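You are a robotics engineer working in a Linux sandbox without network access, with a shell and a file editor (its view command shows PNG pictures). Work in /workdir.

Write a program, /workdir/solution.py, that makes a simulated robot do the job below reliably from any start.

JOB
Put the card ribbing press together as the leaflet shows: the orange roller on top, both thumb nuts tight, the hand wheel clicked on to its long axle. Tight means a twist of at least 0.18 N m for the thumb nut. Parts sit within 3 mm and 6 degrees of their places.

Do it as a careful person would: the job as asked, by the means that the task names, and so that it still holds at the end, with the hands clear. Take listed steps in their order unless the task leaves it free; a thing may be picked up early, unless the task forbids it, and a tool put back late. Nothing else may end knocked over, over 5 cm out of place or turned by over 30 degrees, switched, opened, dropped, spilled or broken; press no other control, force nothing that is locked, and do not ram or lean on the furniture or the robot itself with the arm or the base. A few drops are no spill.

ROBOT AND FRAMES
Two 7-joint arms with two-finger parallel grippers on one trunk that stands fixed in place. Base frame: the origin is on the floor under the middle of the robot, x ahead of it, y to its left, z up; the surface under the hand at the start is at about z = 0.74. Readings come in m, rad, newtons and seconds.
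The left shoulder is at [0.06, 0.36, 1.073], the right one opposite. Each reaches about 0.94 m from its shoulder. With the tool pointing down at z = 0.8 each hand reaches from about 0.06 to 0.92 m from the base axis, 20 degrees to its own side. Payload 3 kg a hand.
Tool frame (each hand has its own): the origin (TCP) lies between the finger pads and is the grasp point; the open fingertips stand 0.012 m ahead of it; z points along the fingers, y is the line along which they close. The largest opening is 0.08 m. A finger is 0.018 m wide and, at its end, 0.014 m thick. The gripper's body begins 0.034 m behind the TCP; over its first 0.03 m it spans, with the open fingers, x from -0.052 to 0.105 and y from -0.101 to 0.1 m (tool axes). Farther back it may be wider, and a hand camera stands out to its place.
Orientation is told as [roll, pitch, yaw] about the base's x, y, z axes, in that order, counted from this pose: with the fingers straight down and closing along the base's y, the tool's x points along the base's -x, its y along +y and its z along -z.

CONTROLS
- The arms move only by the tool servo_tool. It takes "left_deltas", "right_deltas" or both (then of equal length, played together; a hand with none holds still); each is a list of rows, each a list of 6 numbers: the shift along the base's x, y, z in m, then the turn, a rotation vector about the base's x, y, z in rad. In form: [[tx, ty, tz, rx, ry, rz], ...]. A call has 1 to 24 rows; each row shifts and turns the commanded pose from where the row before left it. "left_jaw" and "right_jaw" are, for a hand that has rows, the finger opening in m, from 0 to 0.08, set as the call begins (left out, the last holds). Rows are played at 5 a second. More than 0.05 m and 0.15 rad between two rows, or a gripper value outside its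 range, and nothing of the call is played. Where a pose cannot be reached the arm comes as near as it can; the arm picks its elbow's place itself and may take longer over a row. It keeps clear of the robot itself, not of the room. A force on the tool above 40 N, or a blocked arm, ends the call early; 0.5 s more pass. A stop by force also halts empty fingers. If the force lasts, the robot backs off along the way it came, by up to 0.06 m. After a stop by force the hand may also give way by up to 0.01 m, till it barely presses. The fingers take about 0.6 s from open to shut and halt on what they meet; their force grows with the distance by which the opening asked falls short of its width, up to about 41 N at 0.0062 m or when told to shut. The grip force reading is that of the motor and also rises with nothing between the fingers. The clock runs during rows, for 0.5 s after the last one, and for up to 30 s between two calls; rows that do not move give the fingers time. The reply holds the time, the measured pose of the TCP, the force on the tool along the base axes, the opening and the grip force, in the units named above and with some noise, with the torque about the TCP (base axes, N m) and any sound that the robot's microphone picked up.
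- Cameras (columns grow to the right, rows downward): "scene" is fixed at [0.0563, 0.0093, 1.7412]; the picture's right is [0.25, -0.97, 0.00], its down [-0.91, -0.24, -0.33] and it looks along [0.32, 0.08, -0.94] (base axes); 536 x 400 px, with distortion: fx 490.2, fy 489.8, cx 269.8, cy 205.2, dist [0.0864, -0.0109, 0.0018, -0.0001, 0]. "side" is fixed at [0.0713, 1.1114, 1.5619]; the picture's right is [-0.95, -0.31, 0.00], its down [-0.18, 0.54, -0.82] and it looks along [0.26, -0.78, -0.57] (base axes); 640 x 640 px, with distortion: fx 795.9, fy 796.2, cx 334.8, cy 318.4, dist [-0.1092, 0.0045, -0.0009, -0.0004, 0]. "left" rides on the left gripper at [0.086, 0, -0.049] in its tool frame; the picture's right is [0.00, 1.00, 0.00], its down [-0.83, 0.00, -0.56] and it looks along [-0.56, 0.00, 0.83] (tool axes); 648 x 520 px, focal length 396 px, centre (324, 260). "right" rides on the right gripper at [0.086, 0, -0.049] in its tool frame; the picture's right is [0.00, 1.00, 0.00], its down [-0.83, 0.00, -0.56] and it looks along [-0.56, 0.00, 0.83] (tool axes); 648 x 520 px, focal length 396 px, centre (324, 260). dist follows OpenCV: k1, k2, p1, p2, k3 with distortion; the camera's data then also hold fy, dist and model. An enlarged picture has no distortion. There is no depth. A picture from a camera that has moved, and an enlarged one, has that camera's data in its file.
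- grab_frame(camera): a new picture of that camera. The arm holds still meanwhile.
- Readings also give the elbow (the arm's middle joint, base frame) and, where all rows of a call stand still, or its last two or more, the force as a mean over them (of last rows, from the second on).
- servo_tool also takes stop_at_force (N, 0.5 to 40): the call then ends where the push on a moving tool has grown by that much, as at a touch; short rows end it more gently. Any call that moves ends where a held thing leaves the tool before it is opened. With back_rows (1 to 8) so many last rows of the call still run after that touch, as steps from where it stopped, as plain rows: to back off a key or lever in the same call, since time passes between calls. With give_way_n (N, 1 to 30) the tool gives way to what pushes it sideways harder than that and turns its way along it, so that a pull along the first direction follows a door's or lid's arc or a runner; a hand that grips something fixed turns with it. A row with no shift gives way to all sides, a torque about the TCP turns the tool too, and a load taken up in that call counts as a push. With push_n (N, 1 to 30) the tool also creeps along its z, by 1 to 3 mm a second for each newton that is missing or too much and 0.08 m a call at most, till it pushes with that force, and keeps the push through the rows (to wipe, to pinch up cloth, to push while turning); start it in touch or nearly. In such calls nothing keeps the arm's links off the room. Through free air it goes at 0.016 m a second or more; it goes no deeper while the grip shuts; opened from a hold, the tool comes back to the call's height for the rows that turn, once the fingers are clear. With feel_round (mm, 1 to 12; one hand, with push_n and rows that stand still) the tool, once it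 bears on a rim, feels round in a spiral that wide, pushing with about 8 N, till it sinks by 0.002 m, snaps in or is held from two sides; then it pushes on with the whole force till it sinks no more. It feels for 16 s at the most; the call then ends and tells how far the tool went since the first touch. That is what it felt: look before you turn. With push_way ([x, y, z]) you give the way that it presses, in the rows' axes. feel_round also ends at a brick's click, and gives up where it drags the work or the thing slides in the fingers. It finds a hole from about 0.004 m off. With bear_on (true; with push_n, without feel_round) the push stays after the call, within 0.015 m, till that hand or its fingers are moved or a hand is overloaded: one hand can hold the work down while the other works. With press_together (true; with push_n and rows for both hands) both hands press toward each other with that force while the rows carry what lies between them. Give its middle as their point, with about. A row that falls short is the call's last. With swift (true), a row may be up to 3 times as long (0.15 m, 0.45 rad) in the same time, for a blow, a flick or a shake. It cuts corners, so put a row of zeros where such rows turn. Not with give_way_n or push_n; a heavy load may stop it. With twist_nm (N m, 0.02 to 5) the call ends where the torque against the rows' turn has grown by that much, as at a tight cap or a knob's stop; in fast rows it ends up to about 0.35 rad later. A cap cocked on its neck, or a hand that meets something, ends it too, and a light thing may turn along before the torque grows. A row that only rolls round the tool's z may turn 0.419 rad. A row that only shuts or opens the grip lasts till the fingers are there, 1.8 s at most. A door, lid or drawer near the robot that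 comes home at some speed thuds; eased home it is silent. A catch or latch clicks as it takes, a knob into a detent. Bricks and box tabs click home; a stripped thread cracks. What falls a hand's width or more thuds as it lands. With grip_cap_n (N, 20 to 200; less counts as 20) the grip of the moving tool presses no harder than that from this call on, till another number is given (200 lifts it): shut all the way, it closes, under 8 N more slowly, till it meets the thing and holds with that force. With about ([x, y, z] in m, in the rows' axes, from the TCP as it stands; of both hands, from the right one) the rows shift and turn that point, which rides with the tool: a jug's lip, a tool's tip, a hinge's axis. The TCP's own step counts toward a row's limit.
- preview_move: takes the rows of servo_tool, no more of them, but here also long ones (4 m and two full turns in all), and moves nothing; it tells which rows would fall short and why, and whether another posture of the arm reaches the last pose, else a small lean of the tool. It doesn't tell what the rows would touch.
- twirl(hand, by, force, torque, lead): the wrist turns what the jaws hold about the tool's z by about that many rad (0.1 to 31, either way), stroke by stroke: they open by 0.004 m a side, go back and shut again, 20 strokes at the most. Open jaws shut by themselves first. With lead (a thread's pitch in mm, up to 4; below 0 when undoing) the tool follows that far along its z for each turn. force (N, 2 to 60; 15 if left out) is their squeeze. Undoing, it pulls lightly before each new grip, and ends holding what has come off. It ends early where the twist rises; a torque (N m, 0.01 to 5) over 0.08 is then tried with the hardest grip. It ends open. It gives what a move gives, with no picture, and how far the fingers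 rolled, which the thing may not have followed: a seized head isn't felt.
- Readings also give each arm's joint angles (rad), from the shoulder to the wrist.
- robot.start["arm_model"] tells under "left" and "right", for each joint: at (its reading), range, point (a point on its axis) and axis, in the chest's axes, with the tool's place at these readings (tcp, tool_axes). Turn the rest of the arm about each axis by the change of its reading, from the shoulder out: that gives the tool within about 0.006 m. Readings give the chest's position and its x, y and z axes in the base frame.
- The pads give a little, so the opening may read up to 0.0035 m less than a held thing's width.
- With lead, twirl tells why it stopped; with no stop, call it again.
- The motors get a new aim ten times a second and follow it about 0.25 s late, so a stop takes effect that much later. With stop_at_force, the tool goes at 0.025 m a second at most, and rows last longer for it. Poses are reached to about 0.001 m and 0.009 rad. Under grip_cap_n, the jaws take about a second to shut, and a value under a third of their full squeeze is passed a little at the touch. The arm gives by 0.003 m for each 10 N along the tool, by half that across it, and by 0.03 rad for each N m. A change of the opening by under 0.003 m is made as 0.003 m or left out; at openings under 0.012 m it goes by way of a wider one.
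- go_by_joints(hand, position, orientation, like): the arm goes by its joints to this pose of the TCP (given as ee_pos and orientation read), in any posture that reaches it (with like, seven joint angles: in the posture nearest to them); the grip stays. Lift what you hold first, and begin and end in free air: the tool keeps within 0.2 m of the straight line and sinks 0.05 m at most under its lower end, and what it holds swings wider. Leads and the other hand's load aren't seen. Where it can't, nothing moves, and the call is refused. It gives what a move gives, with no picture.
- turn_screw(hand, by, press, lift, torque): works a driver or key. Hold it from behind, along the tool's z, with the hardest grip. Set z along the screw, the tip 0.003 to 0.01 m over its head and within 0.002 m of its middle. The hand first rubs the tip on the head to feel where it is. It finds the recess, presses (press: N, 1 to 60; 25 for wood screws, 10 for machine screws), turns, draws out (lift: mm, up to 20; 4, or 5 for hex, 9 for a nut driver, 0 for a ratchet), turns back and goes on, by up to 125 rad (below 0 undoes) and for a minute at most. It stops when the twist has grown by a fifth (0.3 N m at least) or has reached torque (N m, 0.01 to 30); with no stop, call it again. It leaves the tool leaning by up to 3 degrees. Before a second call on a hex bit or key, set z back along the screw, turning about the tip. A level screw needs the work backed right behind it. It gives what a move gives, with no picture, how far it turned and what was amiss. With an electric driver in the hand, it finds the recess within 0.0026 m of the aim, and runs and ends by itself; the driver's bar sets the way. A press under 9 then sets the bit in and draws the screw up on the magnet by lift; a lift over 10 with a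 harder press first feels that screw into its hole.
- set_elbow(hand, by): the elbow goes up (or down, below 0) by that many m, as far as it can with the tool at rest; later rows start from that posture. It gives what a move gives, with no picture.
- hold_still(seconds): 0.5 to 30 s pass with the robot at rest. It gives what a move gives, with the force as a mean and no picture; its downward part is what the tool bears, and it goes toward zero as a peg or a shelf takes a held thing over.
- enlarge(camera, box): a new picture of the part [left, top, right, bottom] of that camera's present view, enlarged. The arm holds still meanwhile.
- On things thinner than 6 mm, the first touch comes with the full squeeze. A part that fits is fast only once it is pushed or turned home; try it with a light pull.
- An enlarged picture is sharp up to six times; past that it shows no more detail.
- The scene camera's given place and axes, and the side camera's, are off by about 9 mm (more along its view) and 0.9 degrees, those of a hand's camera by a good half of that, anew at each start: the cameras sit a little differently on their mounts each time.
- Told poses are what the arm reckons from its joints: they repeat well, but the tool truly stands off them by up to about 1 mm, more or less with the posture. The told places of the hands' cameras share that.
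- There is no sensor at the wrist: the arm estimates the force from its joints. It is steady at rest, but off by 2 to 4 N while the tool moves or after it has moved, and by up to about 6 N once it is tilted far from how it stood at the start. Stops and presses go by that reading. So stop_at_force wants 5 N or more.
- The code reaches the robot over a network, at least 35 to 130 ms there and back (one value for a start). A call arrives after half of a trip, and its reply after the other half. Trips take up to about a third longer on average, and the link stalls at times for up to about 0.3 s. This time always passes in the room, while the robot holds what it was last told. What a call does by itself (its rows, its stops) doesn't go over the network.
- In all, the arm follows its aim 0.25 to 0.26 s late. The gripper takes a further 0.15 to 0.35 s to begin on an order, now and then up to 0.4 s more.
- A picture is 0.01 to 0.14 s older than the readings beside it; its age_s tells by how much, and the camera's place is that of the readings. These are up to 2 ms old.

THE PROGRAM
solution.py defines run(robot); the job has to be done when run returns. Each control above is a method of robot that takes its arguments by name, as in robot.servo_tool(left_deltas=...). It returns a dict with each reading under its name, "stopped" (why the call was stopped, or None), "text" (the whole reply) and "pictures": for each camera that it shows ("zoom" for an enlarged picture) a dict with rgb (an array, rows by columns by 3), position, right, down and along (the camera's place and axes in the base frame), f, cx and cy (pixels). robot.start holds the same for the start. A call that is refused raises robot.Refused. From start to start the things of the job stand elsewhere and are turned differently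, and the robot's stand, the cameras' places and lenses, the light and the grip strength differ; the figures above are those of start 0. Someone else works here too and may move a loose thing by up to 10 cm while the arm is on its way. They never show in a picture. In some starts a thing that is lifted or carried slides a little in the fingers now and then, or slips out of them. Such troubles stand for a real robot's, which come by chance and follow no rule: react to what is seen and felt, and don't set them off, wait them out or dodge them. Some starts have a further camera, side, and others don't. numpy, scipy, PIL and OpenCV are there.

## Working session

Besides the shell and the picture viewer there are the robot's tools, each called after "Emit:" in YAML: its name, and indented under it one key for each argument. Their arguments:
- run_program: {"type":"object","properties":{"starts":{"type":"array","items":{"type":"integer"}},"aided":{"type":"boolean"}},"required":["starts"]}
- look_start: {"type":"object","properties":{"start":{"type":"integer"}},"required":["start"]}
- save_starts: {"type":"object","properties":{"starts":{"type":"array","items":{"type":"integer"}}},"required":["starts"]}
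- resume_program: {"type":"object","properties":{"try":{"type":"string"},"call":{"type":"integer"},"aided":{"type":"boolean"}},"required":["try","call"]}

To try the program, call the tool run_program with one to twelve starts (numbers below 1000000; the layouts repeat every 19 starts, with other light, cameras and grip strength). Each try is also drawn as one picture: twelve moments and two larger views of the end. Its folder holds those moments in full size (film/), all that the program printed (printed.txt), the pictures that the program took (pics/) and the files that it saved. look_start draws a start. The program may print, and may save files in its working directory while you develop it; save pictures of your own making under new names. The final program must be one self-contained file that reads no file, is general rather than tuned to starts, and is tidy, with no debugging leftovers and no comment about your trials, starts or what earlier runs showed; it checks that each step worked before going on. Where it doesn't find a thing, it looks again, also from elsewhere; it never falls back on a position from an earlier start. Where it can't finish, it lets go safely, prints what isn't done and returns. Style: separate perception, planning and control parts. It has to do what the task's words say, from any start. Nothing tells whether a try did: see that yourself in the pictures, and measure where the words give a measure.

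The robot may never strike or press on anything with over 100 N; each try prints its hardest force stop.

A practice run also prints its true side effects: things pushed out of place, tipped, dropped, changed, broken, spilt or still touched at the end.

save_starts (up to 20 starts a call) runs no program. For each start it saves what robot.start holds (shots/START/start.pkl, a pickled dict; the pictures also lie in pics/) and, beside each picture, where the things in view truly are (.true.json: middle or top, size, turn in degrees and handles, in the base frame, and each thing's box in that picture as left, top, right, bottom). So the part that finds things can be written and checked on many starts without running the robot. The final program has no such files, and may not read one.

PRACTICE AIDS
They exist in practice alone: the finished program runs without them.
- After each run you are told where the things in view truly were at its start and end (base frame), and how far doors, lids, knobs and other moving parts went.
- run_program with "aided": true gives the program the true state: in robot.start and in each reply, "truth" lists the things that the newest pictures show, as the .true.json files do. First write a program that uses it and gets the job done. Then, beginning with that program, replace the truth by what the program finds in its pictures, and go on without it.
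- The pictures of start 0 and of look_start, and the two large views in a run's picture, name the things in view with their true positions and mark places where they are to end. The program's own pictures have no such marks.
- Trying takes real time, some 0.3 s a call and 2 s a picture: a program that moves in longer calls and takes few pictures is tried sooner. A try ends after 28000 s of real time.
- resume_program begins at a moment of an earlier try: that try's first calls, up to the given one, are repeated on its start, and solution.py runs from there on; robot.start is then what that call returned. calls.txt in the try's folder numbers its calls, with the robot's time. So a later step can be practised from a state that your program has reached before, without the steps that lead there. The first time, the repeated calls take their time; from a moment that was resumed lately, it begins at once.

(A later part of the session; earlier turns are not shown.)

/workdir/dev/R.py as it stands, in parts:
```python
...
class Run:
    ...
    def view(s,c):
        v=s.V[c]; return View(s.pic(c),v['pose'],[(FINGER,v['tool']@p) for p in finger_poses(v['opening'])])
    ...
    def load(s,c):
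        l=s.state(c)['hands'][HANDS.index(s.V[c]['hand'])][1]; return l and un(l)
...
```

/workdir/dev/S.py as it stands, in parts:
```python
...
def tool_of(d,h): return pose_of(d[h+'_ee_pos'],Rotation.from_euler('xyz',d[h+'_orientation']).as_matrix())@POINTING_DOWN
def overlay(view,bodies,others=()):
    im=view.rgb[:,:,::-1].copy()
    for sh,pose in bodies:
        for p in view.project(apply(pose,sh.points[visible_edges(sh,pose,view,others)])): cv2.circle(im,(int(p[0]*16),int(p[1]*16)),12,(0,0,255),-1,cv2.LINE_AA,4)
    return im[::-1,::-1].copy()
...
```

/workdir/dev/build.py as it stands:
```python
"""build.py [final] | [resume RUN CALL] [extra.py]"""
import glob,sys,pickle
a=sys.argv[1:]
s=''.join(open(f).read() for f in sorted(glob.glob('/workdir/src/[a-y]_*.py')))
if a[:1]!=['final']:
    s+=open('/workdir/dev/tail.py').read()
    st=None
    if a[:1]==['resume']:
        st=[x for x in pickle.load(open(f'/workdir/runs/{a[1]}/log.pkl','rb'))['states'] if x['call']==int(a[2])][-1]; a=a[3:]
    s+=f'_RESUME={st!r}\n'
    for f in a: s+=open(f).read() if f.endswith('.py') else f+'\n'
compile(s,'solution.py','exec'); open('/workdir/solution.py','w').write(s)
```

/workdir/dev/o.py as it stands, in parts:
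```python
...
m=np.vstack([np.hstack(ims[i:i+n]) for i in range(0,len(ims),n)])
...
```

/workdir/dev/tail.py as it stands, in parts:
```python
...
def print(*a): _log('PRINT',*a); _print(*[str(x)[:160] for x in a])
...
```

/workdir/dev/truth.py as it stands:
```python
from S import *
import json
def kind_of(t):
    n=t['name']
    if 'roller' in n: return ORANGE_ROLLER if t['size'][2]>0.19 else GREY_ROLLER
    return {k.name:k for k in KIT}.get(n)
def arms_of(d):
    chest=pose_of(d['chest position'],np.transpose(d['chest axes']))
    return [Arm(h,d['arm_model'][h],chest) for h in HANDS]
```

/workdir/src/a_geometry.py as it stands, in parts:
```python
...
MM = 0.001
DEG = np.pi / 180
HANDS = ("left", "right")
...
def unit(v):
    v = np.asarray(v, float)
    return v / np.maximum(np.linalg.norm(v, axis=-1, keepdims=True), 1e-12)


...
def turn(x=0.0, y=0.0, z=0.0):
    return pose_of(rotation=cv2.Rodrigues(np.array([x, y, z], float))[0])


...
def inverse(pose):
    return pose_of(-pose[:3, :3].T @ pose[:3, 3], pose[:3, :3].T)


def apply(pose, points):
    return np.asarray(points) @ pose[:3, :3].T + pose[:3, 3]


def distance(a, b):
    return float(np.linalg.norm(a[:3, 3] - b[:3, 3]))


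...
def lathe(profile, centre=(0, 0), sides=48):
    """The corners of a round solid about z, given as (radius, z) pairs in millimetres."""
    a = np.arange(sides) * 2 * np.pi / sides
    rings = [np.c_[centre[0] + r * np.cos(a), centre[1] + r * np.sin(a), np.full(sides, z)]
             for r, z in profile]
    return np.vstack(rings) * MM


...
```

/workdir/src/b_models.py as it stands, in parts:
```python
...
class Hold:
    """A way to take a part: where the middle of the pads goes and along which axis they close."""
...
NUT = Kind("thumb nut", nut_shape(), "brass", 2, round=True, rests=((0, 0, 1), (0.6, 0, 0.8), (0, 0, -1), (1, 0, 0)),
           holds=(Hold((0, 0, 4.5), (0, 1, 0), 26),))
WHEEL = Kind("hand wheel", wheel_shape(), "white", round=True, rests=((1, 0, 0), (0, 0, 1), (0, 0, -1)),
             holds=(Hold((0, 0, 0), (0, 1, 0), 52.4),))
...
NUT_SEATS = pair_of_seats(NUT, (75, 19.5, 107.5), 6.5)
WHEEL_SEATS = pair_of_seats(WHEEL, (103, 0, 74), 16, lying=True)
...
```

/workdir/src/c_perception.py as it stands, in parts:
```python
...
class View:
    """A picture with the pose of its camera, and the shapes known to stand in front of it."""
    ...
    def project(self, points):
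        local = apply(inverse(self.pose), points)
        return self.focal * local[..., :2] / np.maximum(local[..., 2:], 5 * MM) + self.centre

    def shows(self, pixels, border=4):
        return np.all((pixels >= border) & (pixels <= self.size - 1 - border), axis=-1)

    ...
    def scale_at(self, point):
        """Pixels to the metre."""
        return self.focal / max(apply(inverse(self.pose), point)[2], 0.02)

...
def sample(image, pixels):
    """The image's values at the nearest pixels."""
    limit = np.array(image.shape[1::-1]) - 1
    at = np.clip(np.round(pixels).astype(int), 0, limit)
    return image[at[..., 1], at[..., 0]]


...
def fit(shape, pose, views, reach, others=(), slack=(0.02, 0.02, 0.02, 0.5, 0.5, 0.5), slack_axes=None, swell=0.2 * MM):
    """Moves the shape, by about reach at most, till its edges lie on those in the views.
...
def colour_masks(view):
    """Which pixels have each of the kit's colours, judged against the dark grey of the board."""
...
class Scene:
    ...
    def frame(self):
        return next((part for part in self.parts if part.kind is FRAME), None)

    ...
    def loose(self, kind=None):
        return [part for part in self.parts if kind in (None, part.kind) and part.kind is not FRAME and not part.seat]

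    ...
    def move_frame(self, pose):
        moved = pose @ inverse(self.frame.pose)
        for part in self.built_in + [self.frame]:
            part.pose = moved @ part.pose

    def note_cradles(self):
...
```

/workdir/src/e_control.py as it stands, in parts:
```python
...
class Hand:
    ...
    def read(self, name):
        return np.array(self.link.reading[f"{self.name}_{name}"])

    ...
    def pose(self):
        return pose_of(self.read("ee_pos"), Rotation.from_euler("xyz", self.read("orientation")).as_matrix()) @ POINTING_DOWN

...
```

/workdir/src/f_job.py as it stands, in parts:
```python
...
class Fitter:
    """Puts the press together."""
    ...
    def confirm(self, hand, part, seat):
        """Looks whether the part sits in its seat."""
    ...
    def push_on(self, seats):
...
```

```bash
cd /workdir && ls runs/008_start3 runs/008_start3/pics runs/008_start3/film; cat dev/o.py dev/R.py; python dev/o.py 008_start3 25 15; python - <<'E'
import pickle
L=pickle.load(open('/workdir/runs/008_start3/log.pkl','rb'))
for c in L['calls']:
    if c[0]=='twirl': print({k:v for k,v in c[2].items() if not k.startswith(('left','chest','text','truth'))}); print()
E
cat /tmp/parts.txt | cut -c1-200 | tail -30
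```

```text
runs/008_start3:
calls.txt
dev.txt
film
film.png
log.pkl
o003.jpg
o005.jpg
o009.jpg
o012.jpg
o015.jpg
o025.jpg
pics
printed.txt
solution.py

runs/008_start3/film:
00_0s.png
01_25s.png
02_50s.png
03_69s.png
04_93s.png
05_119s.png
06_150s.png
07_194s.png
08_270s.png
09_321s.png
10_397s.png
11_650s.png

runs/008_start3/pics:
254_right.json
254_right.png
256_zoom.json
256_zoom.png
260_right.json
260_right.png
264_right.json
264_right.png
267_right.json
267_right.png
280_right.json
280_right.png
import sys,cv2,numpy as np,glob
r=sys.argv[1]; ims=[]
for a in sys.argv[2:]:
    if '_start' in a: r=a; continue
    if a[0]=='p': ims.append(cv2.imread(sorted(glob.glob(f'/workdir/runs/{r}/pics/{int(a[1:])+1:03d}_*.png'))[0])[::-1,::-1].copy())
    else: ims.append(cv2.imread(f'/workdir/runs/{r}/o{int(a):03d}.jpg'))
    ims[-1]=cv2.resize(ims[-1],(648,520)); cv2.putText(ims[-1],a,(5,20),0,0.7,(0,255,255),2)
n=2 if len(ims) in(2,4) else min(3,len(ims))
while len(ims)%n: ims.append(ims[0]*0)
m=np.vstack([np.hstack(ims[i:i+n]) for i in range(0,len(ims),n)])
if n==3: m=cv2.resize(m,None,fx=0.8,fy=0.8,interpolation=cv2.INTER_AREA)
cv2.imwrite('/workdir/view/m.png',m)
from truth import *
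SEATS=LOWER_BLOCK_SEATS+GREY_ROLLER_SEATS+PLATFORM_SEATS+UPPER_BLOCK_SEATS+ORANGE_ROLLER_SEATS+PLATE_SEATS+NUT_SEATS+WHEEL_SEATS
KINDS=list(KIT)+[BOARD,LEAFLET_SPACE,ROLLER_CRADLE,WHEEL_CRADLE]
def un(t): return Thing(KINDS[t[0]],np.array(t[1]),None if t[2] is None else SEATS[t[2]])
class Run:
    def __init__(s,name):
        s.name=name; s.L=pickle.load(open(f'/workdir/runs/{name}/log.pkl','rb')); s.V={v['call']:v for v in s.L['views']}
        fs=[f for f in sorted(glob.glob(f'/workdir/runs/{name}/pics/*.png'),key=lambda f:int(os.path.basename(f).split('_')[0]))]
        cs=[i+1 for i,c in enumerate(s.L['calls']) if c[3]]; s.files=dict(zip(cs[::-1],fs[::-1]))
        s.arms=[Arm(h,s.L['model'][h],shift(z=1.073)) for h in HANDS]
    def pic(s,c): return dict(s.L['calls'][c-1][3][0],rgb=cv2.imread(s.files[c])[:,:,::-1].copy())
    def view(s,c):
        v=s.V[c]; return View(s.pic(c),v['pose'],[(FINGER,v['tool']@p) for p in finger_poses(v['opening'])])
    def state(s,c): return [x for x in s.L['states'] if x['call']==c][-1]
    def scene(s,c):
        b,fx,ps=s.state(c)['scene']; sc=Scene(np.array(b),np.array(fx[1][1])); sc.fixtures=[un(t) for t in fx]; sc.parts=[un(t) for t in ps]; return sc
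    def load(s,c):
        l=s.state(c)['hands'][HANDS.index(s.V[c]['hand'])][1]; return l and un(l)
    def truth(s,c): return s.L['calls'][c-1][2].get('truth')
{'stopped': None, 'time': 478.8, 'right_ee_pos': [0.6309, -0.0268, 0.8659], 'right_orientation': [-0.002, 0.009, -1.606], 'right_wrist_force': [0.1, 0.5, 1.1], 'right_mean force': [0.0, 0.73, 1.11], 'right_ft_torque': [-0.14, 0.03, 0.1], 'right_opening': 0.0387, 'right_grasp_force': 0.0, 'right_joint angles': [0.689, 0.6, -0.18, 1.772, 0.155, 0.78, 2.035], 'right_elbow': [0.2589, -0.215, 1.2881], 'fingers rolled': 17.802, 'strokes': 7}

{'stopped': None, 'time': 539.9, 'right_ee_pos': [0.6306, -0.0274, 0.8642], 'right_orientation': [0.005, 0.012, -1.623], 'right_wrist_force': [-0.9, 0.6, 0.6], 'right_mean force': [-0.98, 0.73, 0.64], 'right_ft_torque': [-0.02, -0.18, 0.09], 'right_opening': 0.0387, 'right_grasp_force': 0.0, 'right_joint angles': [0.717, 0.602, -0.209, 1.782, 0.182, 0.764, 2.035], 'right_elbow': [0.2559, -0.2122, 1.288], 'fingers rolled': 15.708, 'strokes': 6}

{'stopped': None, 'time': 617.8, 'right_ee_pos': [0.6305, -0.0272, 0.8631], 'right_orientation': [-0.003, -0.005, 1.185], 'right_wrist_force': [-0.2, 0.5, 1.0], 'right_mean force': [-0.17, 0.44, 0.9], 'right_ft_torque': [-0.15, -0.01, 0.11], 'right_opening': 0.0386, 'right_grasp_force': 0.0, 'right_joint angles': [0.265, 0.616, 0.291, 1.777, -0.239, 0.777, -0.51], 'right_elbow': [0.292, -0.2722, 1.285], 'fingers rolled': 9.687, 'strokes': 9}

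{'stopped': 'the twist at the wrist rose to the torque asked for', 'time': 646.5, 'right_ee_pos': [0.6303, -0.027, 0.8626], 'right_orientation': [-0.005, -0.005, 1.157], 'right_wrist_force': [-0.2, 0.7, 0.7], 'right_mean force': [-0.25, 0.83, 0.7], 'right_ft_torque': [-0.1, 0.0, 0.1], 'right_opening': 0.0387, 'right_grasp_force': 0.0, 'right_joint angles': [0.271, 0.616, 0.284, 1.778, -0.236, 0.773, -0.483], 'right_elbow': [0.292, -0.2722, 1.285], 'fingers rolled': 3.072, 'strokes': 4}

3 missing [] 23.9s [11, 8]
    top plate [-0.44  3.1   5.89] 1 0
  doubtful [(np.float64(0.47), 'orange roller'), (np.float64(0.42), 'feed platform')]
4 missing [] 30.8s [12, 12]
    feed platform [-7.02  4.93  1.02] 20 15
  doubtful [(np.float64(0.54), 'grey roller')]
5 missing [] 31.1s [11, 10]
7 missing [] 16.2s [12, 4]
8 missing [] 19.5s [11, 8]
10 missing [] 20.7s [11, 5]
  doubtful [(np.float64(0.58), 'orange roller')]
12 missing [] 21.8s [12, 6]
    top plate [ 0.7  -2.67 -6.91] 8 0
13 missing [] 20.8s [11, 6]
  doubtful [(np.float64(0.46), 'hand wheel')]
16 missing [] 23.9s [10, 9]
    top plate [-0.81  3.47  5.74] 1 0
    thumb nut [-2.46 -0.93  0.29] 8 0
  doubtful [(np.float64(0.55), 'bearing block'), (np.float64(0.49), 'bearing block')]
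17 missing [] 26.0s [13, 7]
```

View /workdir/view/m.png

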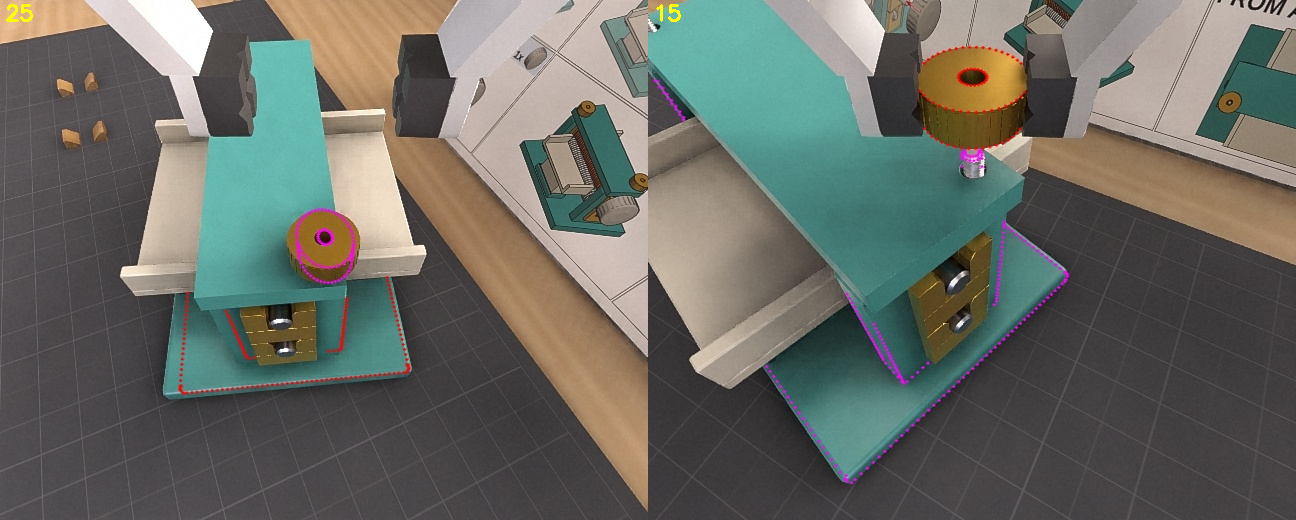

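```bash
cd /workdir && python - <<'E'
import re
p='src/c_perception.py'; s=open(p).read()
s=s.replace('''        moved = pose @ inverse(self.frame.pose)
        for part in self.built_in + [self.frame]:
            part.pose = moved @ part.pose
''','''        self.frame.pose = pose
        for part in self.built_in:
            part.pose = pose @ part.seat.pose
''')
open(p,'w').write(s)
p='src/b_models.py'; s=open(p).read()
s=s.replace('Hold((0, 0, 4.5), (0, 1, 0), 26),','Hold((0, 0, 5.5), (0, 1, 0), 26),')
open(p,'w').write(s)
E
cat > dev/x2.py <<'E'
def _EXPERIMENT(robot):
    f=Fitter(robot); s=f.scene
    F=s.frame.pose.copy(); u,_,vt=np.linalg.svd(F[:3,:3]); F[:3,:3]=u@vt
    n=max(s.loose(NUT),key=lambda p:p.pose[2,3]); n.seat=min(NUT_SEATS,key=lambda q:distance(F@q.pose,n.pose))
    s.move_frame(F)
    h=list(f.hands.values())[1]
    f.confirm(h,n,n.seat)
    f.push_on(WHEEL_SEATS)
ATTEMPTS=1
E
python dev/build.py resume 008_start3 24 dev/x2.py
```

```text
(no output)
```

Emit:
resume_program:
  try: "008_start3"
  call: 237
  aided: true

```text
start 3: the program ran to its end; ended at 691 s after 18 calls; force stops 0; side effects: none; picture: runs/009_start3/film.png
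truly, at the start (base frame, m): press frame middle [0.636, 0.051, 0.802], turned 73.0 degrees; bearing block middle [0.454, 0.126, 0.763], turned 48.0 degrees; bearing block middle [0.833, 0.344, 0.755], turned -26.0 degrees; bearing block middle [0.446, 0.261, 0.763], turned 17.0 degrees; bearing block middle [0.73, 0.246, 0.763], turned 170.0 degrees; ribbed roller middle [0.52, 0.27, 0.765], turned -3.0 degrees; ribbed roller middle [0.52, -0.279, 0.765], turned 4.0 degrees; feed platform middle [0.675, 0.421, 0.777], turned 81.0 degrees; feed platform middle [0.636, -0.412, 0.777], turned -178.0 degrees; top plate middle [0.485, 0.0, 0.756], turned -90.0 degrees; thumb nut middle [0.423, -0.037, 0.755], turned -97.0 degrees; thumb nut middle [0.645, -0.231, 0.755], turned -158.0 degrees; hand wheel middle [0.605, -0.33, 0.776], turned -91.0 degrees; black project board middle [0.575, 0.0, 0.751], turned -90.0 degrees; folded teal t-shirt middle [0.745, -0.582, 0.771], turned -89.0 degrees
truly, at the end (base frame, m): press frame middle [0.635, 0.05, 0.802], turned 72.0 degrees; bearing block middle [0.658, 0.122, 0.787], turned 72.0 degrees; bearing block middle [0.657, 0.122, 0.817], turned -108.0 degrees; ribbed roller middle [0.635, 0.05, 0.792], turned 162.0 degrees; ribbed roller middle [0.638, 0.06, 0.822], turned 163.0 degrees; feed platform middle [0.679, 0.036, 0.791], turned 72.0 degrees; feed platform middle [0.59, 0.065, 0.791], turned -108.0 degrees; top plate middle [0.634, 0.051, 0.84], turned -108.0 degrees; thumb nut middle [0.63, -0.027, 0.855], turned -128.0 degrees; thumb nut middle [0.645, -0.231, 0.755], turned -158.0 degrees; hand wheel middle [0.513, -0.123, 0.774], turned 180.0 degrees; black project board middle [0.575, 0.0, 0.751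], turned -90.0 degrees; ribbing press leaflet middle [0.906, -0.018, 0.873], turned -89.0 degrees
 "solution.py", line 1693, in push_on
    hand, transfer = self.bring([seat], bracing_costs(self.arms, scene, seat))
                     ~~~~~~~~~~^^^^^^^^^^^^^^^^^^^^^^^^^^^^^^^^^^^^^^^^^^^^^^^
  File "solution.py", line 1623, in bring
    hand, transfer = self.take(planner)
                     ~~~~~~~~~^^^^^^^^^
  File "solution.py", line 1585, in take
    if self.reach_for(hand, transfer):
       ~~~~~~~~~~~~~~^^^^^^^^^^^^^^^^
  File "solution.py", line 1563, in reach_for
    raise Setback(f"the {part.kind.name} is not where it was")
<run_path>.Setback: the hand wheel is not where it was
```

```bash
cd /workdir; cut -c1-220 runs/009_start3/dev.txt | head -30; ls runs/009_start3
```

```text
[1 650s] fit sight_frame press frame m=0.75 n=165 moved [-1.01  0.69 -0.36  0.02 -0.28 -6.91] err [-0.64  0.    1.46] tilt 0.1/0 (0.1s)
[1 650s] fit confirm thumb nut m=0.97 n=110 moved [ 0.28 -0.16 -0.23  1.31 -3.52 -0.  ] err [-0.03 -0.55  1.29] tilt 0.3/0 (0.0s)
[1 650s] plan_transfer hand wheel 3.9 right hold (0, 0, 0) gc 0.0 tilt 1 0 slide 0 STOPOVER (3.9s)
[3 664s] find_again hand wheel m=0.77 moved 0.8 0.8 err [-0.17  2.53  0.3 ] tilt 90.2/90 (0.1s)
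[5 665s] fit reach_for hand wheel m=0.75 n=386 moved [-0.    0.04  0.04  1.29 -1.75 -0.  ] err [-0.13  2.57  0.29] tilt 90.3/90 (0.0s)
[6 668s] feel reach_for short 0.6 off [-0.42 -0.13  0.39 -1.93 -3.01  3.76] F [-0.8  1.4  1.1] (0.0s)
[7 669s] set_jaw 0 -> 51.0 q [-0.19  0.54  0.22  2.2  -0.28  0.43 -1.32] ik [ 0.06  0.52 -0.    2.21 -0.    0.41 -1.51] (0.0s)
[9 671s] fit sight_load hand wheel m=0.72 n=134 moved [0.33 0.01 0.54 0.67 3.28 0.  ] err [-0.62  3.04 -0.23] tilt 90.3/90 (0.0s)
[11 674s] fit sight_load hand wheel m=0.74 n=134 moved [ 0.07  0.    0.07  0.89 -0.22 -0.  ] err [-0.41  3.13 -0.  ] tilt 90.0/90 (0.0s)
[12 676s] feel put_down short 1.0 off [-0.13 -0.89 -0.4   2.   -0.94 -0.64] F [-0.6  0.   0.5] (0.0s)
[14 679s] plan_transfer hand wheel 1.9 left hold (0, 0, 0) gc 0.0 tilt 15 15 slide 0  (0.2s)
[18 691s] identify hand wheel m=0.35 at [ 513.44 -120.1   774.02] err [0.44 2.9  0.02] tilt 90.0/90 (0.8s)
[18 691s] find_again hand wheel m=0.35 moved 2.6 0.3 err [0.44 2.9  0.02] tilt 90.0/90 (0.8s)
[18 691s] Traceback (most recent call last):
  File "solution.py", line 1848, in run
    try: (_EXPERIMENT or _run)(robot)
         ~~~~~~~~~~~~~~~~~~~~~^^^^^^^
  File "solution.py", line 1860, in _EXPERIMENT
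    f.push_on(WHEEL_SEATS)
    ~~~~~~~~~^^^^^^^^^^^^^
  File "solution.py", line 1693, in push_on
    hand, transfer = self.bring([seat], bracing_costs(self.arms, scene, seat))
                     ~~~~~~~~~~^^^^^^^^^^^^^^^^^^^^^^^^^^^^^^^^^^^^^^^^^^^^^^^
  File "solution.py", line 1623, in bring
    hand, transfer = self.take(planner)
                     ~~~~~~~~~^^^^^^^^^
  File "solution.py", line 1585, in take
    if self.reach_for(hand, transfer):
       ~~~~~~~~~~~~~~^^^^^^^^^^^^^^^^
  File "solution.py", line 1563, in reach_for
calls.txt
dev.txt
film
film.png
log.pkl
o001.jpg
o003.jpg
o005.jpg
o009.jpg
o011.jpg
o018.jpg
pics
printed.txt
solution.py
```

View /workdir/runs/009_start3/film.png

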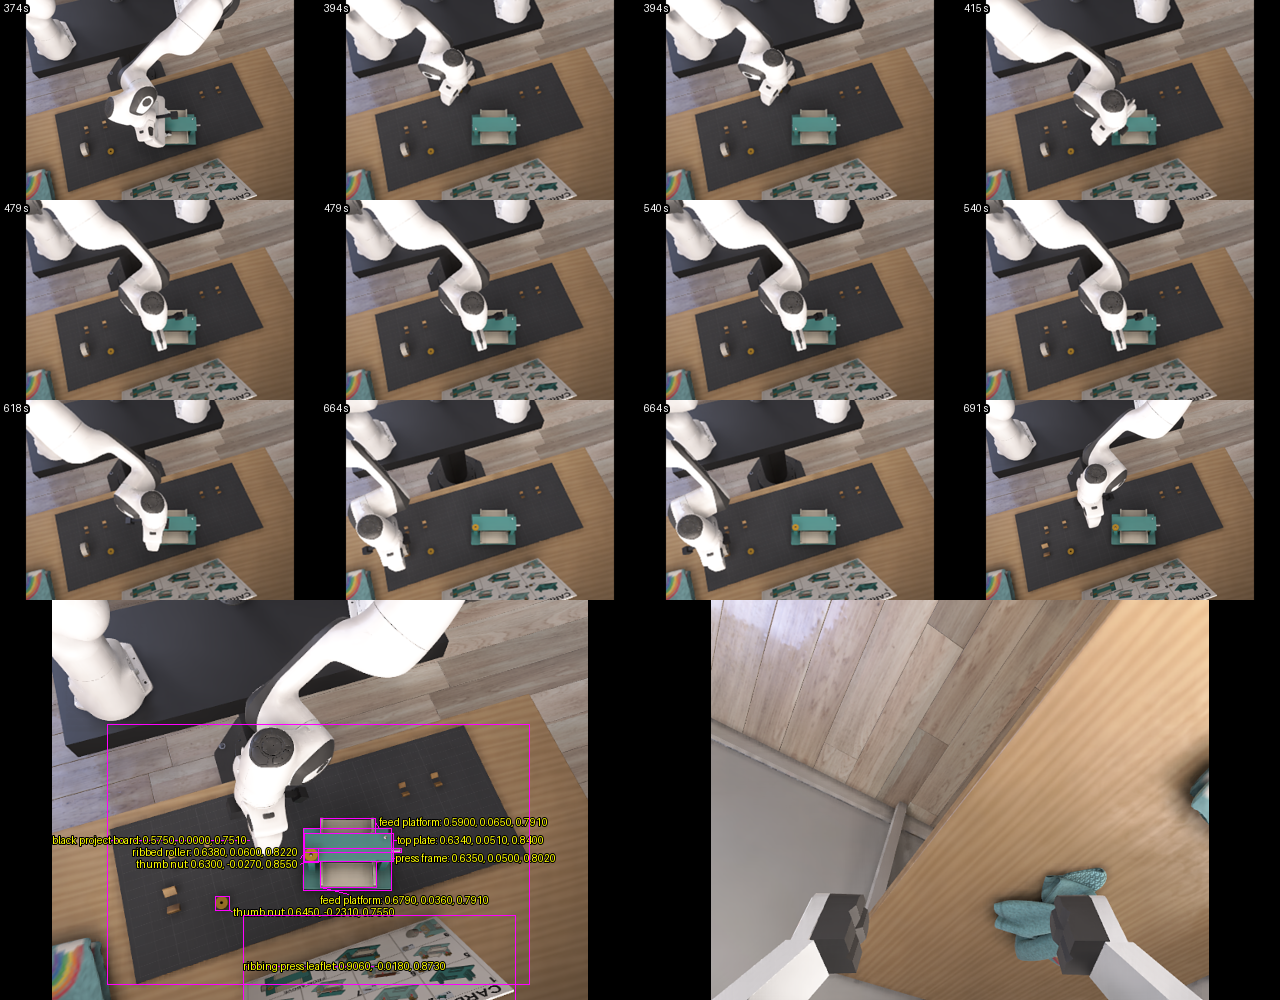

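```bash
cd /workdir && python dev/o.py 009_start3 3 9 18 p18; cd dev; python - <<'E'
from R import *
r=Run('009_start3'); v=r.view(18); m=colour_masks(v)
cv2.imwrite('/workdir/view/a.png',np.uint8(m['white'][::-1,::-1])*255)
E
```

```text
Traceback (most recent call last):
  File "/workdir/dev/o.py", line 5, in <module>
    if a[0]=='p': ims.append(cv2.imread(sorted(glob.glob(f'/workdir/runs/{r}/pics/{int(a[1:])+1:03d}_*.png'))[0])[::-1,::-1].copy())
                                        ~~~~~~~~~~~~~~~~~~~~~~~~~~~~~~~~~~~~~~~~~~~~~~~~~~~~~~~~~~~~~~~~~~~~~^^^
IndexError: list index out of range
```

View /workdir/view/m.png

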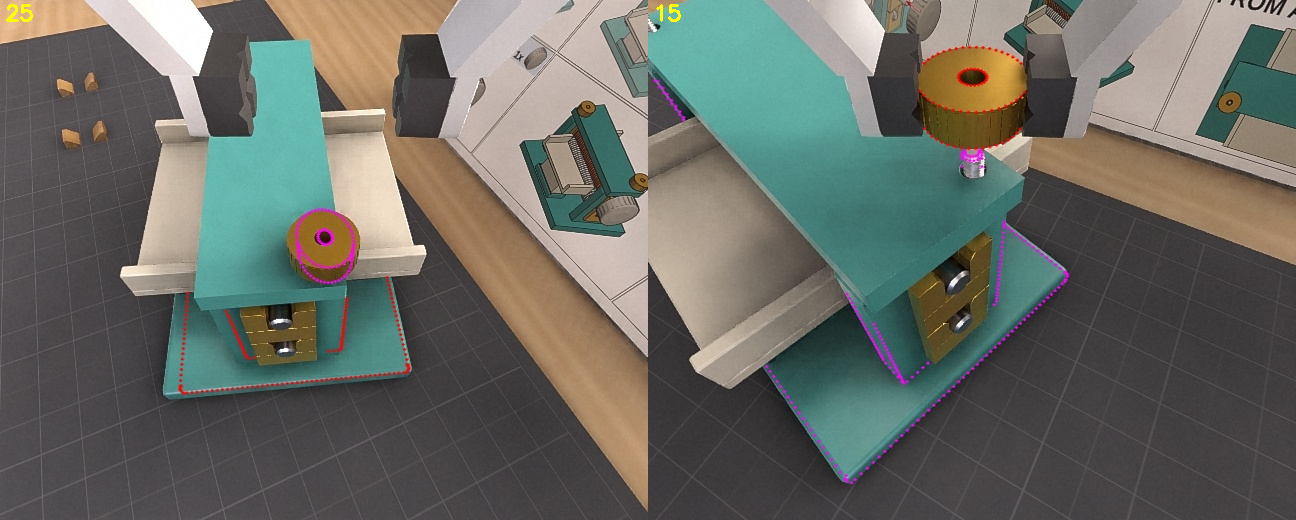

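```bash
cd /workdir && cat > dev/o.py <<'E'
"""o.py RUN call... (pN raw picture, wN/bN/tN/rN colour mask)"""
import sys; sys.path.insert(0,'/workdir/dev')
import cv2,numpy as np,glob,pickle,os
def name(a): return os.path.basename(glob.glob(f'/workdir/runs/{a}')[0])
r=name(sys.argv[1]); ims=[]
def raw(r,c):
    L=pickle.load(open(f'/workdir/runs/{r}/log.pkl','rb'))
    fs=sorted(glob.glob(f'/workdir/runs/{r}/pics/*.png'),key=lambda f:int(os.path.basename(f).split('_')[0]))
    cs=[i+1 for i,k in enumerate(L['calls']) if k[3]]; return cv2.imread(dict(zip(cs[::-1],fs[::-1]))[c])
for a in sys.argv[2:]:
    if '_start' in a: r=name(a); continue
    if a[0]=='p': ims.append(raw(r,int(a[1:]))[::-1,::-1].copy())
    elif a[0] in 'wbtr':
        from R import *
        v=Run(r).view(int(a[1:])); m=colour_masks(v)[dict(w='white',b='brass',t='teal',r='orange')[a[0]]]
        im=v.rgb[:,:,::-1].copy(); im[m]=im[m]//2+np.uint8([127,0,127]); ims.append(im[::-1,::-1].copy())
    else: ims.append(cv2.imread(f'/workdir/runs/{r}/o{int(a):03d}.jpg'))
    ims[-1]=cv2.resize(ims[-1],(648,520)); cv2.putText(ims[-1],a,(5,20),0,0.7,(0,255,255),2)
n=2 if len(ims) in(2,4) else min(3,len(ims))
while len(ims)%n: ims.append(ims[0]*0)
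m=np.vstack([np.hstack(ims[i:i+n]) for i in range(0,len(ims),n)])
if n==3: m=cv2.resize(m,None,fx=0.8,fy=0.8,interpolation=cv2.INTER_AREA)
cv2.imwrite('/workdir/view/m.png',m)
E
python dev/o.py 009_start3 3 9 18 w18
```

```text
(no output)
```

View /workdir/view/m.png

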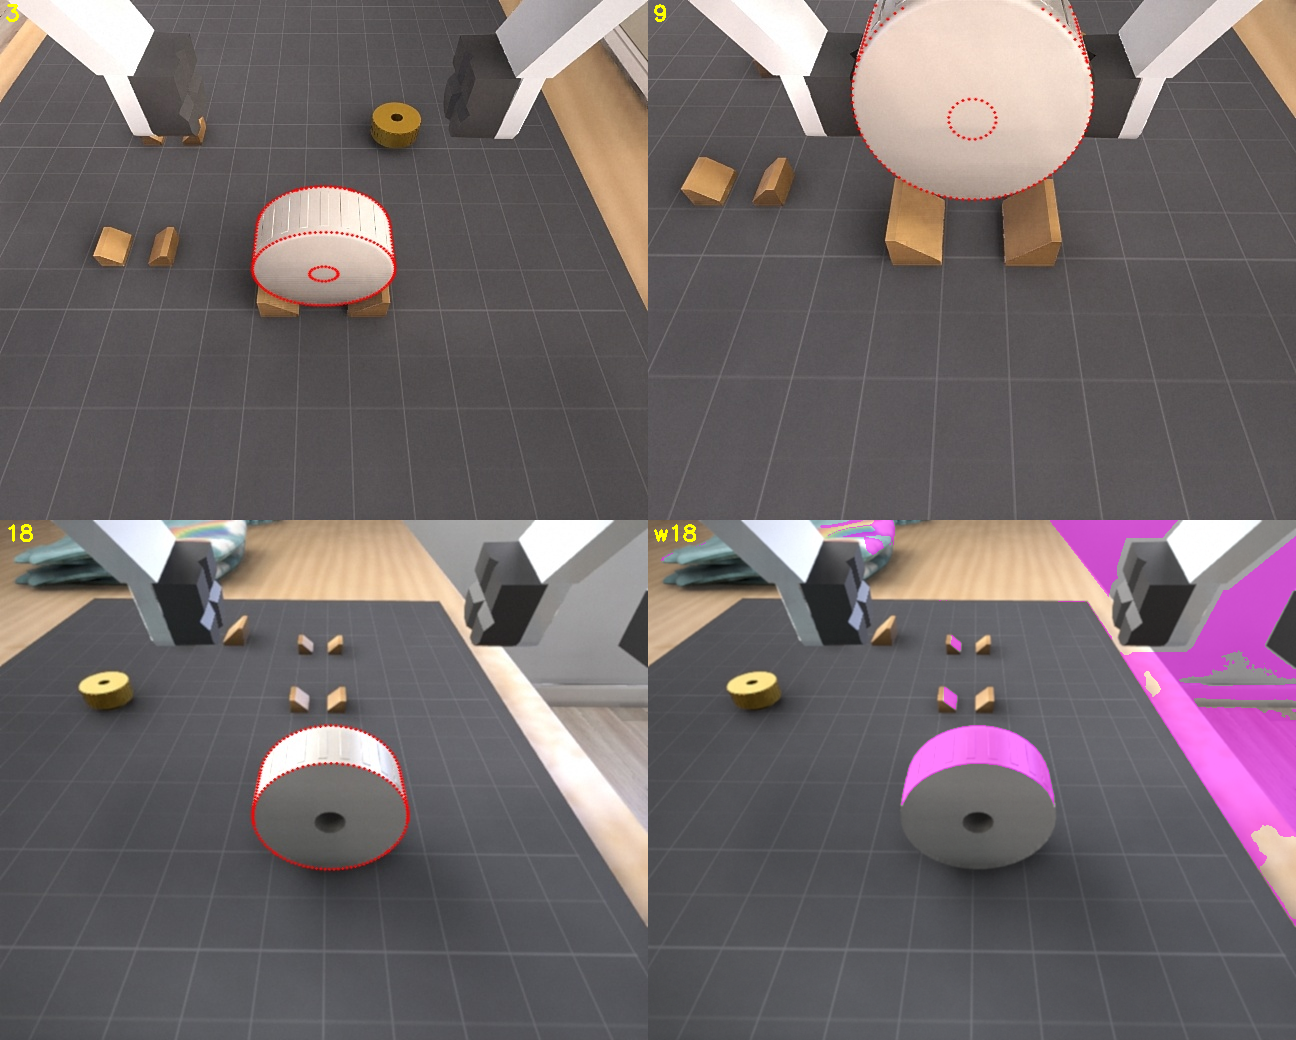

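```bash
cd /workdir && cat dev/t_parts.py dev/S.py dev/truth.py; grep -n "plate" runs/007_start3/dev.txt | cut -c1-150 | tail -12
```

```text
from S import *
M=pickle.load(open('dev/mounts.pkl','rb'))
def kind_of(t):
    n=t['name']
    if 'roller' in n: return ORANGE_ROLLER if t['size'][2]>0.19 else GREY_ROLLER
    return {k.name:k for k in KIT}.get(n)
starts=[int(a) for a in sys.argv[1:]] or (3,4,5,7,8,10,12,13,16,17)
ims=[]; SC={}
for s in starts:
    LL=pickle.load(open(f'runs/006_start{s}/log.pkl','rb')); L={l['name']:l for l in LL}; th=LL[0]['things']
    tb=[t for t in th if 'board' in t['name']][0]; board=shift(*tb['centre'][:2],0.748)@turn(z=(tb['yaw']+90)*DEG)
    sc=Scene(*pickle.load(open('dev/scenes.pkl','rb'))[s][:2]); known=sc.parts; t0=time.time(); n=[0,0]
    for h in HANDS:
        T=tool_of(L['C_'+h]['read'],h); bl=[(FINGER,T@p) for p in finger_poses(0.04)]
        wide=View(L['C_'+h]['pic'],T@M[s,h],bl)
        def enlarge(px):
            m=px.mean(0); px=m+(px-m)*0.7; lo,hi=px.min(0),px.max(0); best=None
            for l in LL:
                if l['name'][0]=='Z' and l['cam']==h:
                    v=View(l['pic'],wide.pose,bl); z=v.focal/wide.focal
                    a,b=(lo-wide.centre)*z+v.centre,(hi-wide.centre)*z+v.centre
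                    if v.shows(a,0) and v.shows(b,0):
                        sc=z-np.abs((a+b)/2-v.size/2).sum()/1000
                        if best is None or sc>best[0]: best=(sc,v)
            n[best is None]+=1
            return best[1] if best else wide
        D=(D if h=='right' else [])+find_parts(wide,enlarge,sc)
        if h=='right': print('  doubtful',[(round(m,2),t.kind.name) for m,t in D]) if D else 0; sc.fill_up(D)
        wanted=sc.missing()
        ims.append(overlay(wide,[(t.kind.shape,t.pose) for t in known]))
    vs=[View(L['A_'+h]['pic'],tool_of(L['A_'+h]['read'],h)@M[s,h],[(FINGER,tool_of(L['A_'+h]['read'],h)@p) for p in finger_poses(0.08)]) for h in HANDS]
    SC[s]=(board,find_leaflet(vs,board).pose,[(t.kind.name,t.pose) for t in known])
    print(s,'missing',[k.name for k in wanted],f'{time.time()-t0:.1f}s',n)
    for t in known:
        c=min([x for x in th if kind_of(x) is t.kind],key=lambda x:np.linalg.norm(x['centre']-t.position))
        mid=apply(t.pose,(t.kind.shape.low+t.kind.shape.high)/2); e=(mid-c['centre'])*1000
        if np.linalg.norm(e)>5 or abs(tilt(t.pose)/DEG-c['tilt'])>6: print('   ',t.kind.name,e,round(tilt(t.pose)/DEG),c['tilt'])
montage(ims[:6],n=2)

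if len(starts)==10: pickle.dump(SC,open('dev/scenes.pkl','wb'))
import os; os.environ['OMP_NUM_THREADS']='1'; os.environ['OPENBLAS_NUM_THREADS']='1'
import glob,pickle,time,sys
for _f in sorted(glob.glob('/workdir/src/[a-y]_*.py')): exec(compile(open(_f).read(),_f,'exec'))
np.set_printoptions(suppress=True,linewidth=200,precision=2)
def tool_of(d,h): return pose_of(d[h+'_ee_pos'],Rotation.from_euler('xyz',d[h+'_orientation']).as_matrix())@POINTING_DOWN
def overlay(view,bodies,others=()):
    im=view.rgb[:,:,::-1].copy()
    for sh,pose in bodies:
        for p in view.project(apply(pose,sh.points[visible_edges(sh,pose,view,others)])): cv2.circle(im,(int(p[0]*16),int(p[1]*16)),12,(0,0,255),-1,cv2.LINE_AA,4)
    return im[::-1,::-1].copy()
def montage(ims,fn='/workdir/view/m.png',n=3,scale=1):
    ims=[cv2.resize(i,(int(648*scale),int(520*scale)),interpolation=cv2.INTER_AREA) for i in ims]
    while len(ims)%n: ims.append(ims[0]*0)
    cv2.imwrite(fn,np.vstack([np.hstack(ims[i:i+n]) for i in range(0,len(ims),n)]))
from S import *
import json
def kind_of(t):
    n=t['name']
    if 'roller' in n: return ORANGE_ROLLER if t['size'][2]>0.19 else GREY_ROLLER
    return {k.name:k for k in KIT}.get(n)
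def arms_of(d):
    chest=pose_of(d['chest position'],np.transpose(d['chest axes']))
    return [Arm(h,d['arm_model'][h],chest) for h in HANDS]
186:[249 408s] identify top plate m=0.23 at [831.94 -87.6  755.64] err [ 195.94 -138.6   -84.36] tilt 10.7/0 (0.5s)
187:[250 408s] identify top plate m=0.10 at [836.08   1.49 760.21] err [200.08 -49.51 -79.79] tilt 21.4/0 (0.5s)
188:[251 408s] identify top plate m=0.31 at [ 729.22 -501.83  783.59] err [  93.22 -552.83  -56.41] tilt 24.3/0 (0.6s)
189:[252 408s] identify top plate m=0.14 at [ 650.01 -548.2   783.72] err [  14.01 -599.2   -56.28] tilt 22.4/0 (0.5s)
190:[253 408s] identify top plate m=0.08 at [ 649.33 -569.13  760.33] err [  13.33 -620.13  -79.67] tilt 15.7/0 (0.5s)
191:[257 418s] identify top plate m=0.15 at [ 831.73 -188.65  755.8 ] err [ 195.73 -239.65  -84.2 ] tilt 5.9/0 (0.5s)
192:[259 418s] identify top plate m=0.23 at [ 717.75 -498.21  783.81] err [  81.75 -549.21  -56.19] tilt 30.5/0 (0.7s)
193:[260 418s] identify top plate m=0.23 at [830.44 -95.36 765.53] err [ 194.44 -146.36  -74.47] tilt 141.1/0 (0.6s)
194:[261 418s] identify top plate m=0.12 at [ 647.37 -549.22  783.63] err [  11.37 -600.22  -56.37] tilt 30.6/0 (0.5s)
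195:[262 418s] identify top plate m=0.08 at [ 646.66 -565.79  783.62] err [  10.66 -616.79  -56.38] tilt 24.1/0 (0.6s)
196:[262 418s] PRINT Setback: no top plate was found
197:[262 418s] PRINT Not finished: no top plate was found
```

```bash
cd /workdir && cat > dev/t_hole.py <<'E'
from truth import *
M=pickle.load(open('dev/mounts.pkl','rb')); SC=pickle.load(open('dev/scenes.pkl','rb')); ims=[]
for s in SC:
    LL=pickle.load(open(f'runs/006_start{s}/log.pkl','rb')); L={l['name']:l for l in LL}; t=[t for t in LL[0]['things'] if 'wheel' in t['name']][0]
    pose=[p for n,p in SC[s][2] if 'wheel' in n][0]
    for h in HANDS:
        T=tool_of(L['C_'+h]['read'],h)
        vs=[View(l['pic'],T@M[s,h]) for l in LL if l['name'][0]=='Z' and l['cam']==h]
        vs=[v for v in vs if v.shows(v.project(apply(pose,WHEEL.cloud))).all()]
        if not vs: continue
        v=max(vs,key=lambda v:v.focal)
        facing=unit(v.eye-pose[:3,3])@pose[:3,2]
        P=pose@turn(x=np.pi) if facing>0 else pose
        P=fit(WHEEL.shape,P,[v],2*MM).pose
        g=v.image.sum(axis=2)
        inner=sample(g,v.project(apply(P,lathe([(r,-11) for r in(1.5,3,4.5)],sides=16)))); ring=sample(g,v.project(apply(P,lathe([(r,-11) for r in(9,12)],sides=16))))
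        print(s,h,'yaw',t['yaw'],'axis',round(np.arctan2(pose[1,2],pose[0,2])/DEG),f'facing {facing:.2f} contrast {1-np.percentile(inner,20)/np.median(ring):.2f}', 'true facing %.2f'%(unit(v.eye-pose[:3,3])@[np.cos((t['yaw']+90)*DEG),np.sin((t['yaw']+90)*DEG),0]))
        c=v.project(pose[:3,3]); r=0.035*v.scale_at(pose[:3,3]); im=cv2.resize(cv2.getRectSubPix(v.rgb,(int(2*r),int(2*r)),tuple(c)),(160,160))[:,:,::-1].copy(); cv2.putText(im,f'{s}{h[0]}',(2,14),0,0.5,(0,255,255)); ims.append(im)
while len(ims)%7: ims.append(ims[0]*0)
cv2.imwrite('view/m.png',np.vstack([np.hstack(ims[i:i+7]) for i in range(0,len(ims),7)]))
E
python dev/t_hole.py; grep -n "plate" runs/007_start3/dev.txt | cut -c1-170 | sed -n 2,12p;  grep -nE "^\[(20[0-9]|21[0-4]) " runs/007_start3/dev.txt | grep frame | cut -c1-170
```

```text
3 right yaw -91.0 axis 90 facing 0.18 contrast 0.02 true facing -0.26
4 right yaw -91.0 axis 91 facing 0.18 contrast 0.04 true facing -0.27
5 right yaw -92.0 axis 90 facing 0.19 contrast -0.01 true facing -0.27
7 right yaw -91.0 axis 90 facing 0.18 contrast 0.02 true facing -0.26
8 right yaw -92.0 axis 90 facing 0.18 contrast 0.04 true facing -0.26
10 right yaw -90.0 axis 90 facing 0.18 contrast -0.01 true facing -0.24
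12 right yaw -92.0 axis 89 facing 0.17 contrast -0.01 true facing -0.26
13 right yaw -92.0 axis 90 facing 0.20 contrast 0.04 true facing -0.26
16 right yaw -92.0 axis 90 facing 0.19 contrast -0.03 true facing -0.26
17 right yaw -92.0 axis 90 facing 0.18 contrast -0.00 true facing -0.27
151:[194 341s] plan_transfer top plate 4.3 left hold (20, 0, 4.5) gc 1.6 tilt 46 45 slide 0  (1.2s)
152:[198 355s] find_again top plate m=0.93 moved 2.0 0.7 err [ 0.05 -0.35  1.26] tilt 0.3/0 (0.1s)
153:[200 356s] fit reach_for top plate m=0.98 n=322 moved [ 0.    0.11 -0.47  0.61  1.41  0.96] err [-0.06 -0.35  0.79] tilt 0.3/0 (0.0s)
156:[204 362s] fit sight_load top plate m=0.99 n=132 moved [ 0.12 -0.15 -0.43 -0.83  0.38  4.12] err [ 0.05 -0.47  0.51] tilt 0.4/0 (0.0s)
157:[207 366s] fit sight_load top plate m=0.98 n=133 moved [-0.12 -0.03 -0.44 -1.75  3.87  0.04] err [-0.68  0.13  0.4 ] tilt 0.3/0 (0.0s)
159:[210 368s] fit sight_load top plate m=0.99 n=133 moved [ 0.02 -0.   -0.04 -0.05  0.87 -0.23] err [-0.95  0.01  0.26] tilt 0.1/1 (0.0s)
163:[214 376s] fit confirm top plate m=0.95 n=154 moved [ -1.88  -0.9    4.15  -5.66  -3.14 -10.7 ] err [-0.12 -2.17  5.02] tilt 0.0/0 (0.0s)
164:[214 376s] PRINT Setback: the top plate does not sit right
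165:[219 386s] identify top plate m=0.14 at [ 816.66 -157.78  783.67] err [ 180.66 -208.78  -56.33] tilt 25.0/0 (0.6s)
166:[220 386s] identify top plate m=0.11 at [841.86  -9.81 760.31] err [205.86 -60.81 -79.69] tilt 33.3/0 (0.5s)
172:[227 386s] identify top plate m=0.19 at [711.23 193.99 765.85] err [ 75.23 142.99 -74.15] tilt 165.1/0 (0.6s)
158:[207 366s] fit sight_frame press frame m=0.48 n=13 moved [ 0.52 -0.49 -0.    0.   -0.01 -1.18] err [0.46 0.07 0.7 ] tilt 0.0/0 (0.0s)
160:[210 368s] fit sight_frame press frame m=0.41 n=31 moved [ 0.08  0.51  0.06  0.01 -0.04 -1.37] err [-0.01  0.29  0.77] tilt 0.0/0 (0.1s)
162:[214 376s] fit sight_frame press frame m=0.52 n=101 moved [-0.57  0.29  0.07  0.15 -0.09  3.78] err [-0.46 -0.17  0.84] tilt 0.0/0 (0.1s)
```

View /workdir/view/m.png

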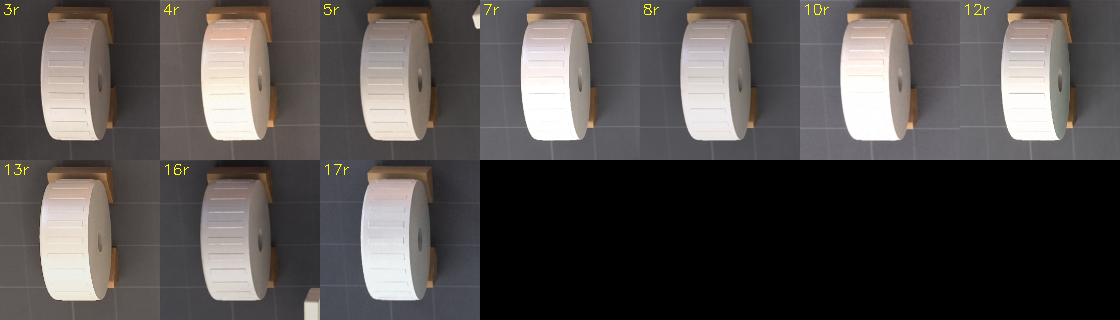

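```bash
cd /workdir && cat > dev/t_hole2.py <<'E'
from truth import *
M=pickle.load(open('dev/mounts.pkl','rb')); SC=pickle.load(open('dev/scenes.pkl','rb')); ims=[]
for s in (3,16):
    LL=pickle.load(open(f'runs/006_start{s}/log.pkl','rb')); L={l['name']:l for l in LL}; t=[t for t in LL[0]['things'] if 'wheel' in t['name']][0]
    pose=[p for n,p in SC[s][2] if 'wheel' in n][0]; h='right'
    T=tool_of(L['C_'+h]['read'],h)
    vs=[View(l['pic'],T@M[s,h]) for l in LL if l['name'][0]=='Z' and l['cam']==h]
    vs=[v for v in vs if v.shows(v.project(apply(pose,WHEEL.cloud))).all()]
    v=max(vs,key=lambda v:v.focal); print(t,v.eye)
    for P in (pose,pose@turn(x=np.pi)):
        f=fit(WHEEL.shape,P,[v],2*MM); print(f.match,f.pose[:3,3]*1000,f.pose[:3,2])
        im=overlay(v,[(WHEEL.shape,f.pose)])[::-1,::-1].copy()
        c=v.project(pose[:3,3]); r=0.035*v.scale_at(pose[:3,3]); ims.append(cv2.resize(cv2.getRectSubPix(im,(int(2*r),int(2*r)),tuple(c)),(320,320)))
cv2.imwrite('view/m.png',np.hstack(ims))
E
python dev/t_hole2.py
```

```text
{'name': 'hand wheel', 'centre': [0.605, -0.33, 0.776], 'size': [0.052, 0.052, 0.022], 'yaw': -91.0, 'tilt': 90, 'foot_top_z': [0.75, 0.802]} [ 0.47 -0.22  1.29]
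0.9438214546797291 [ 604.14 -327.09  777.8 ] [ 0.    1.   -0.01]
0.2626695071110885 [ 604.13 -326.93  777.96] [-0.   -1.    0.03]
{'name': 'hand wheel', 'centre': [0.555, -0.23, 0.776], 'size': [0.052, 0.052, 0.022], 'yaw': -92.0, 'tilt': 90, 'foot_top_z': [0.75, 0.802]} [ 0.41 -0.12  1.29]
0.9100527299330539 [ 551.82 -227.02  779.28] [ 0.    1.   -0.02]
0.2967748993260849 [ 552.36 -227.14  777.56] [-0.   -1.    0.03]
```

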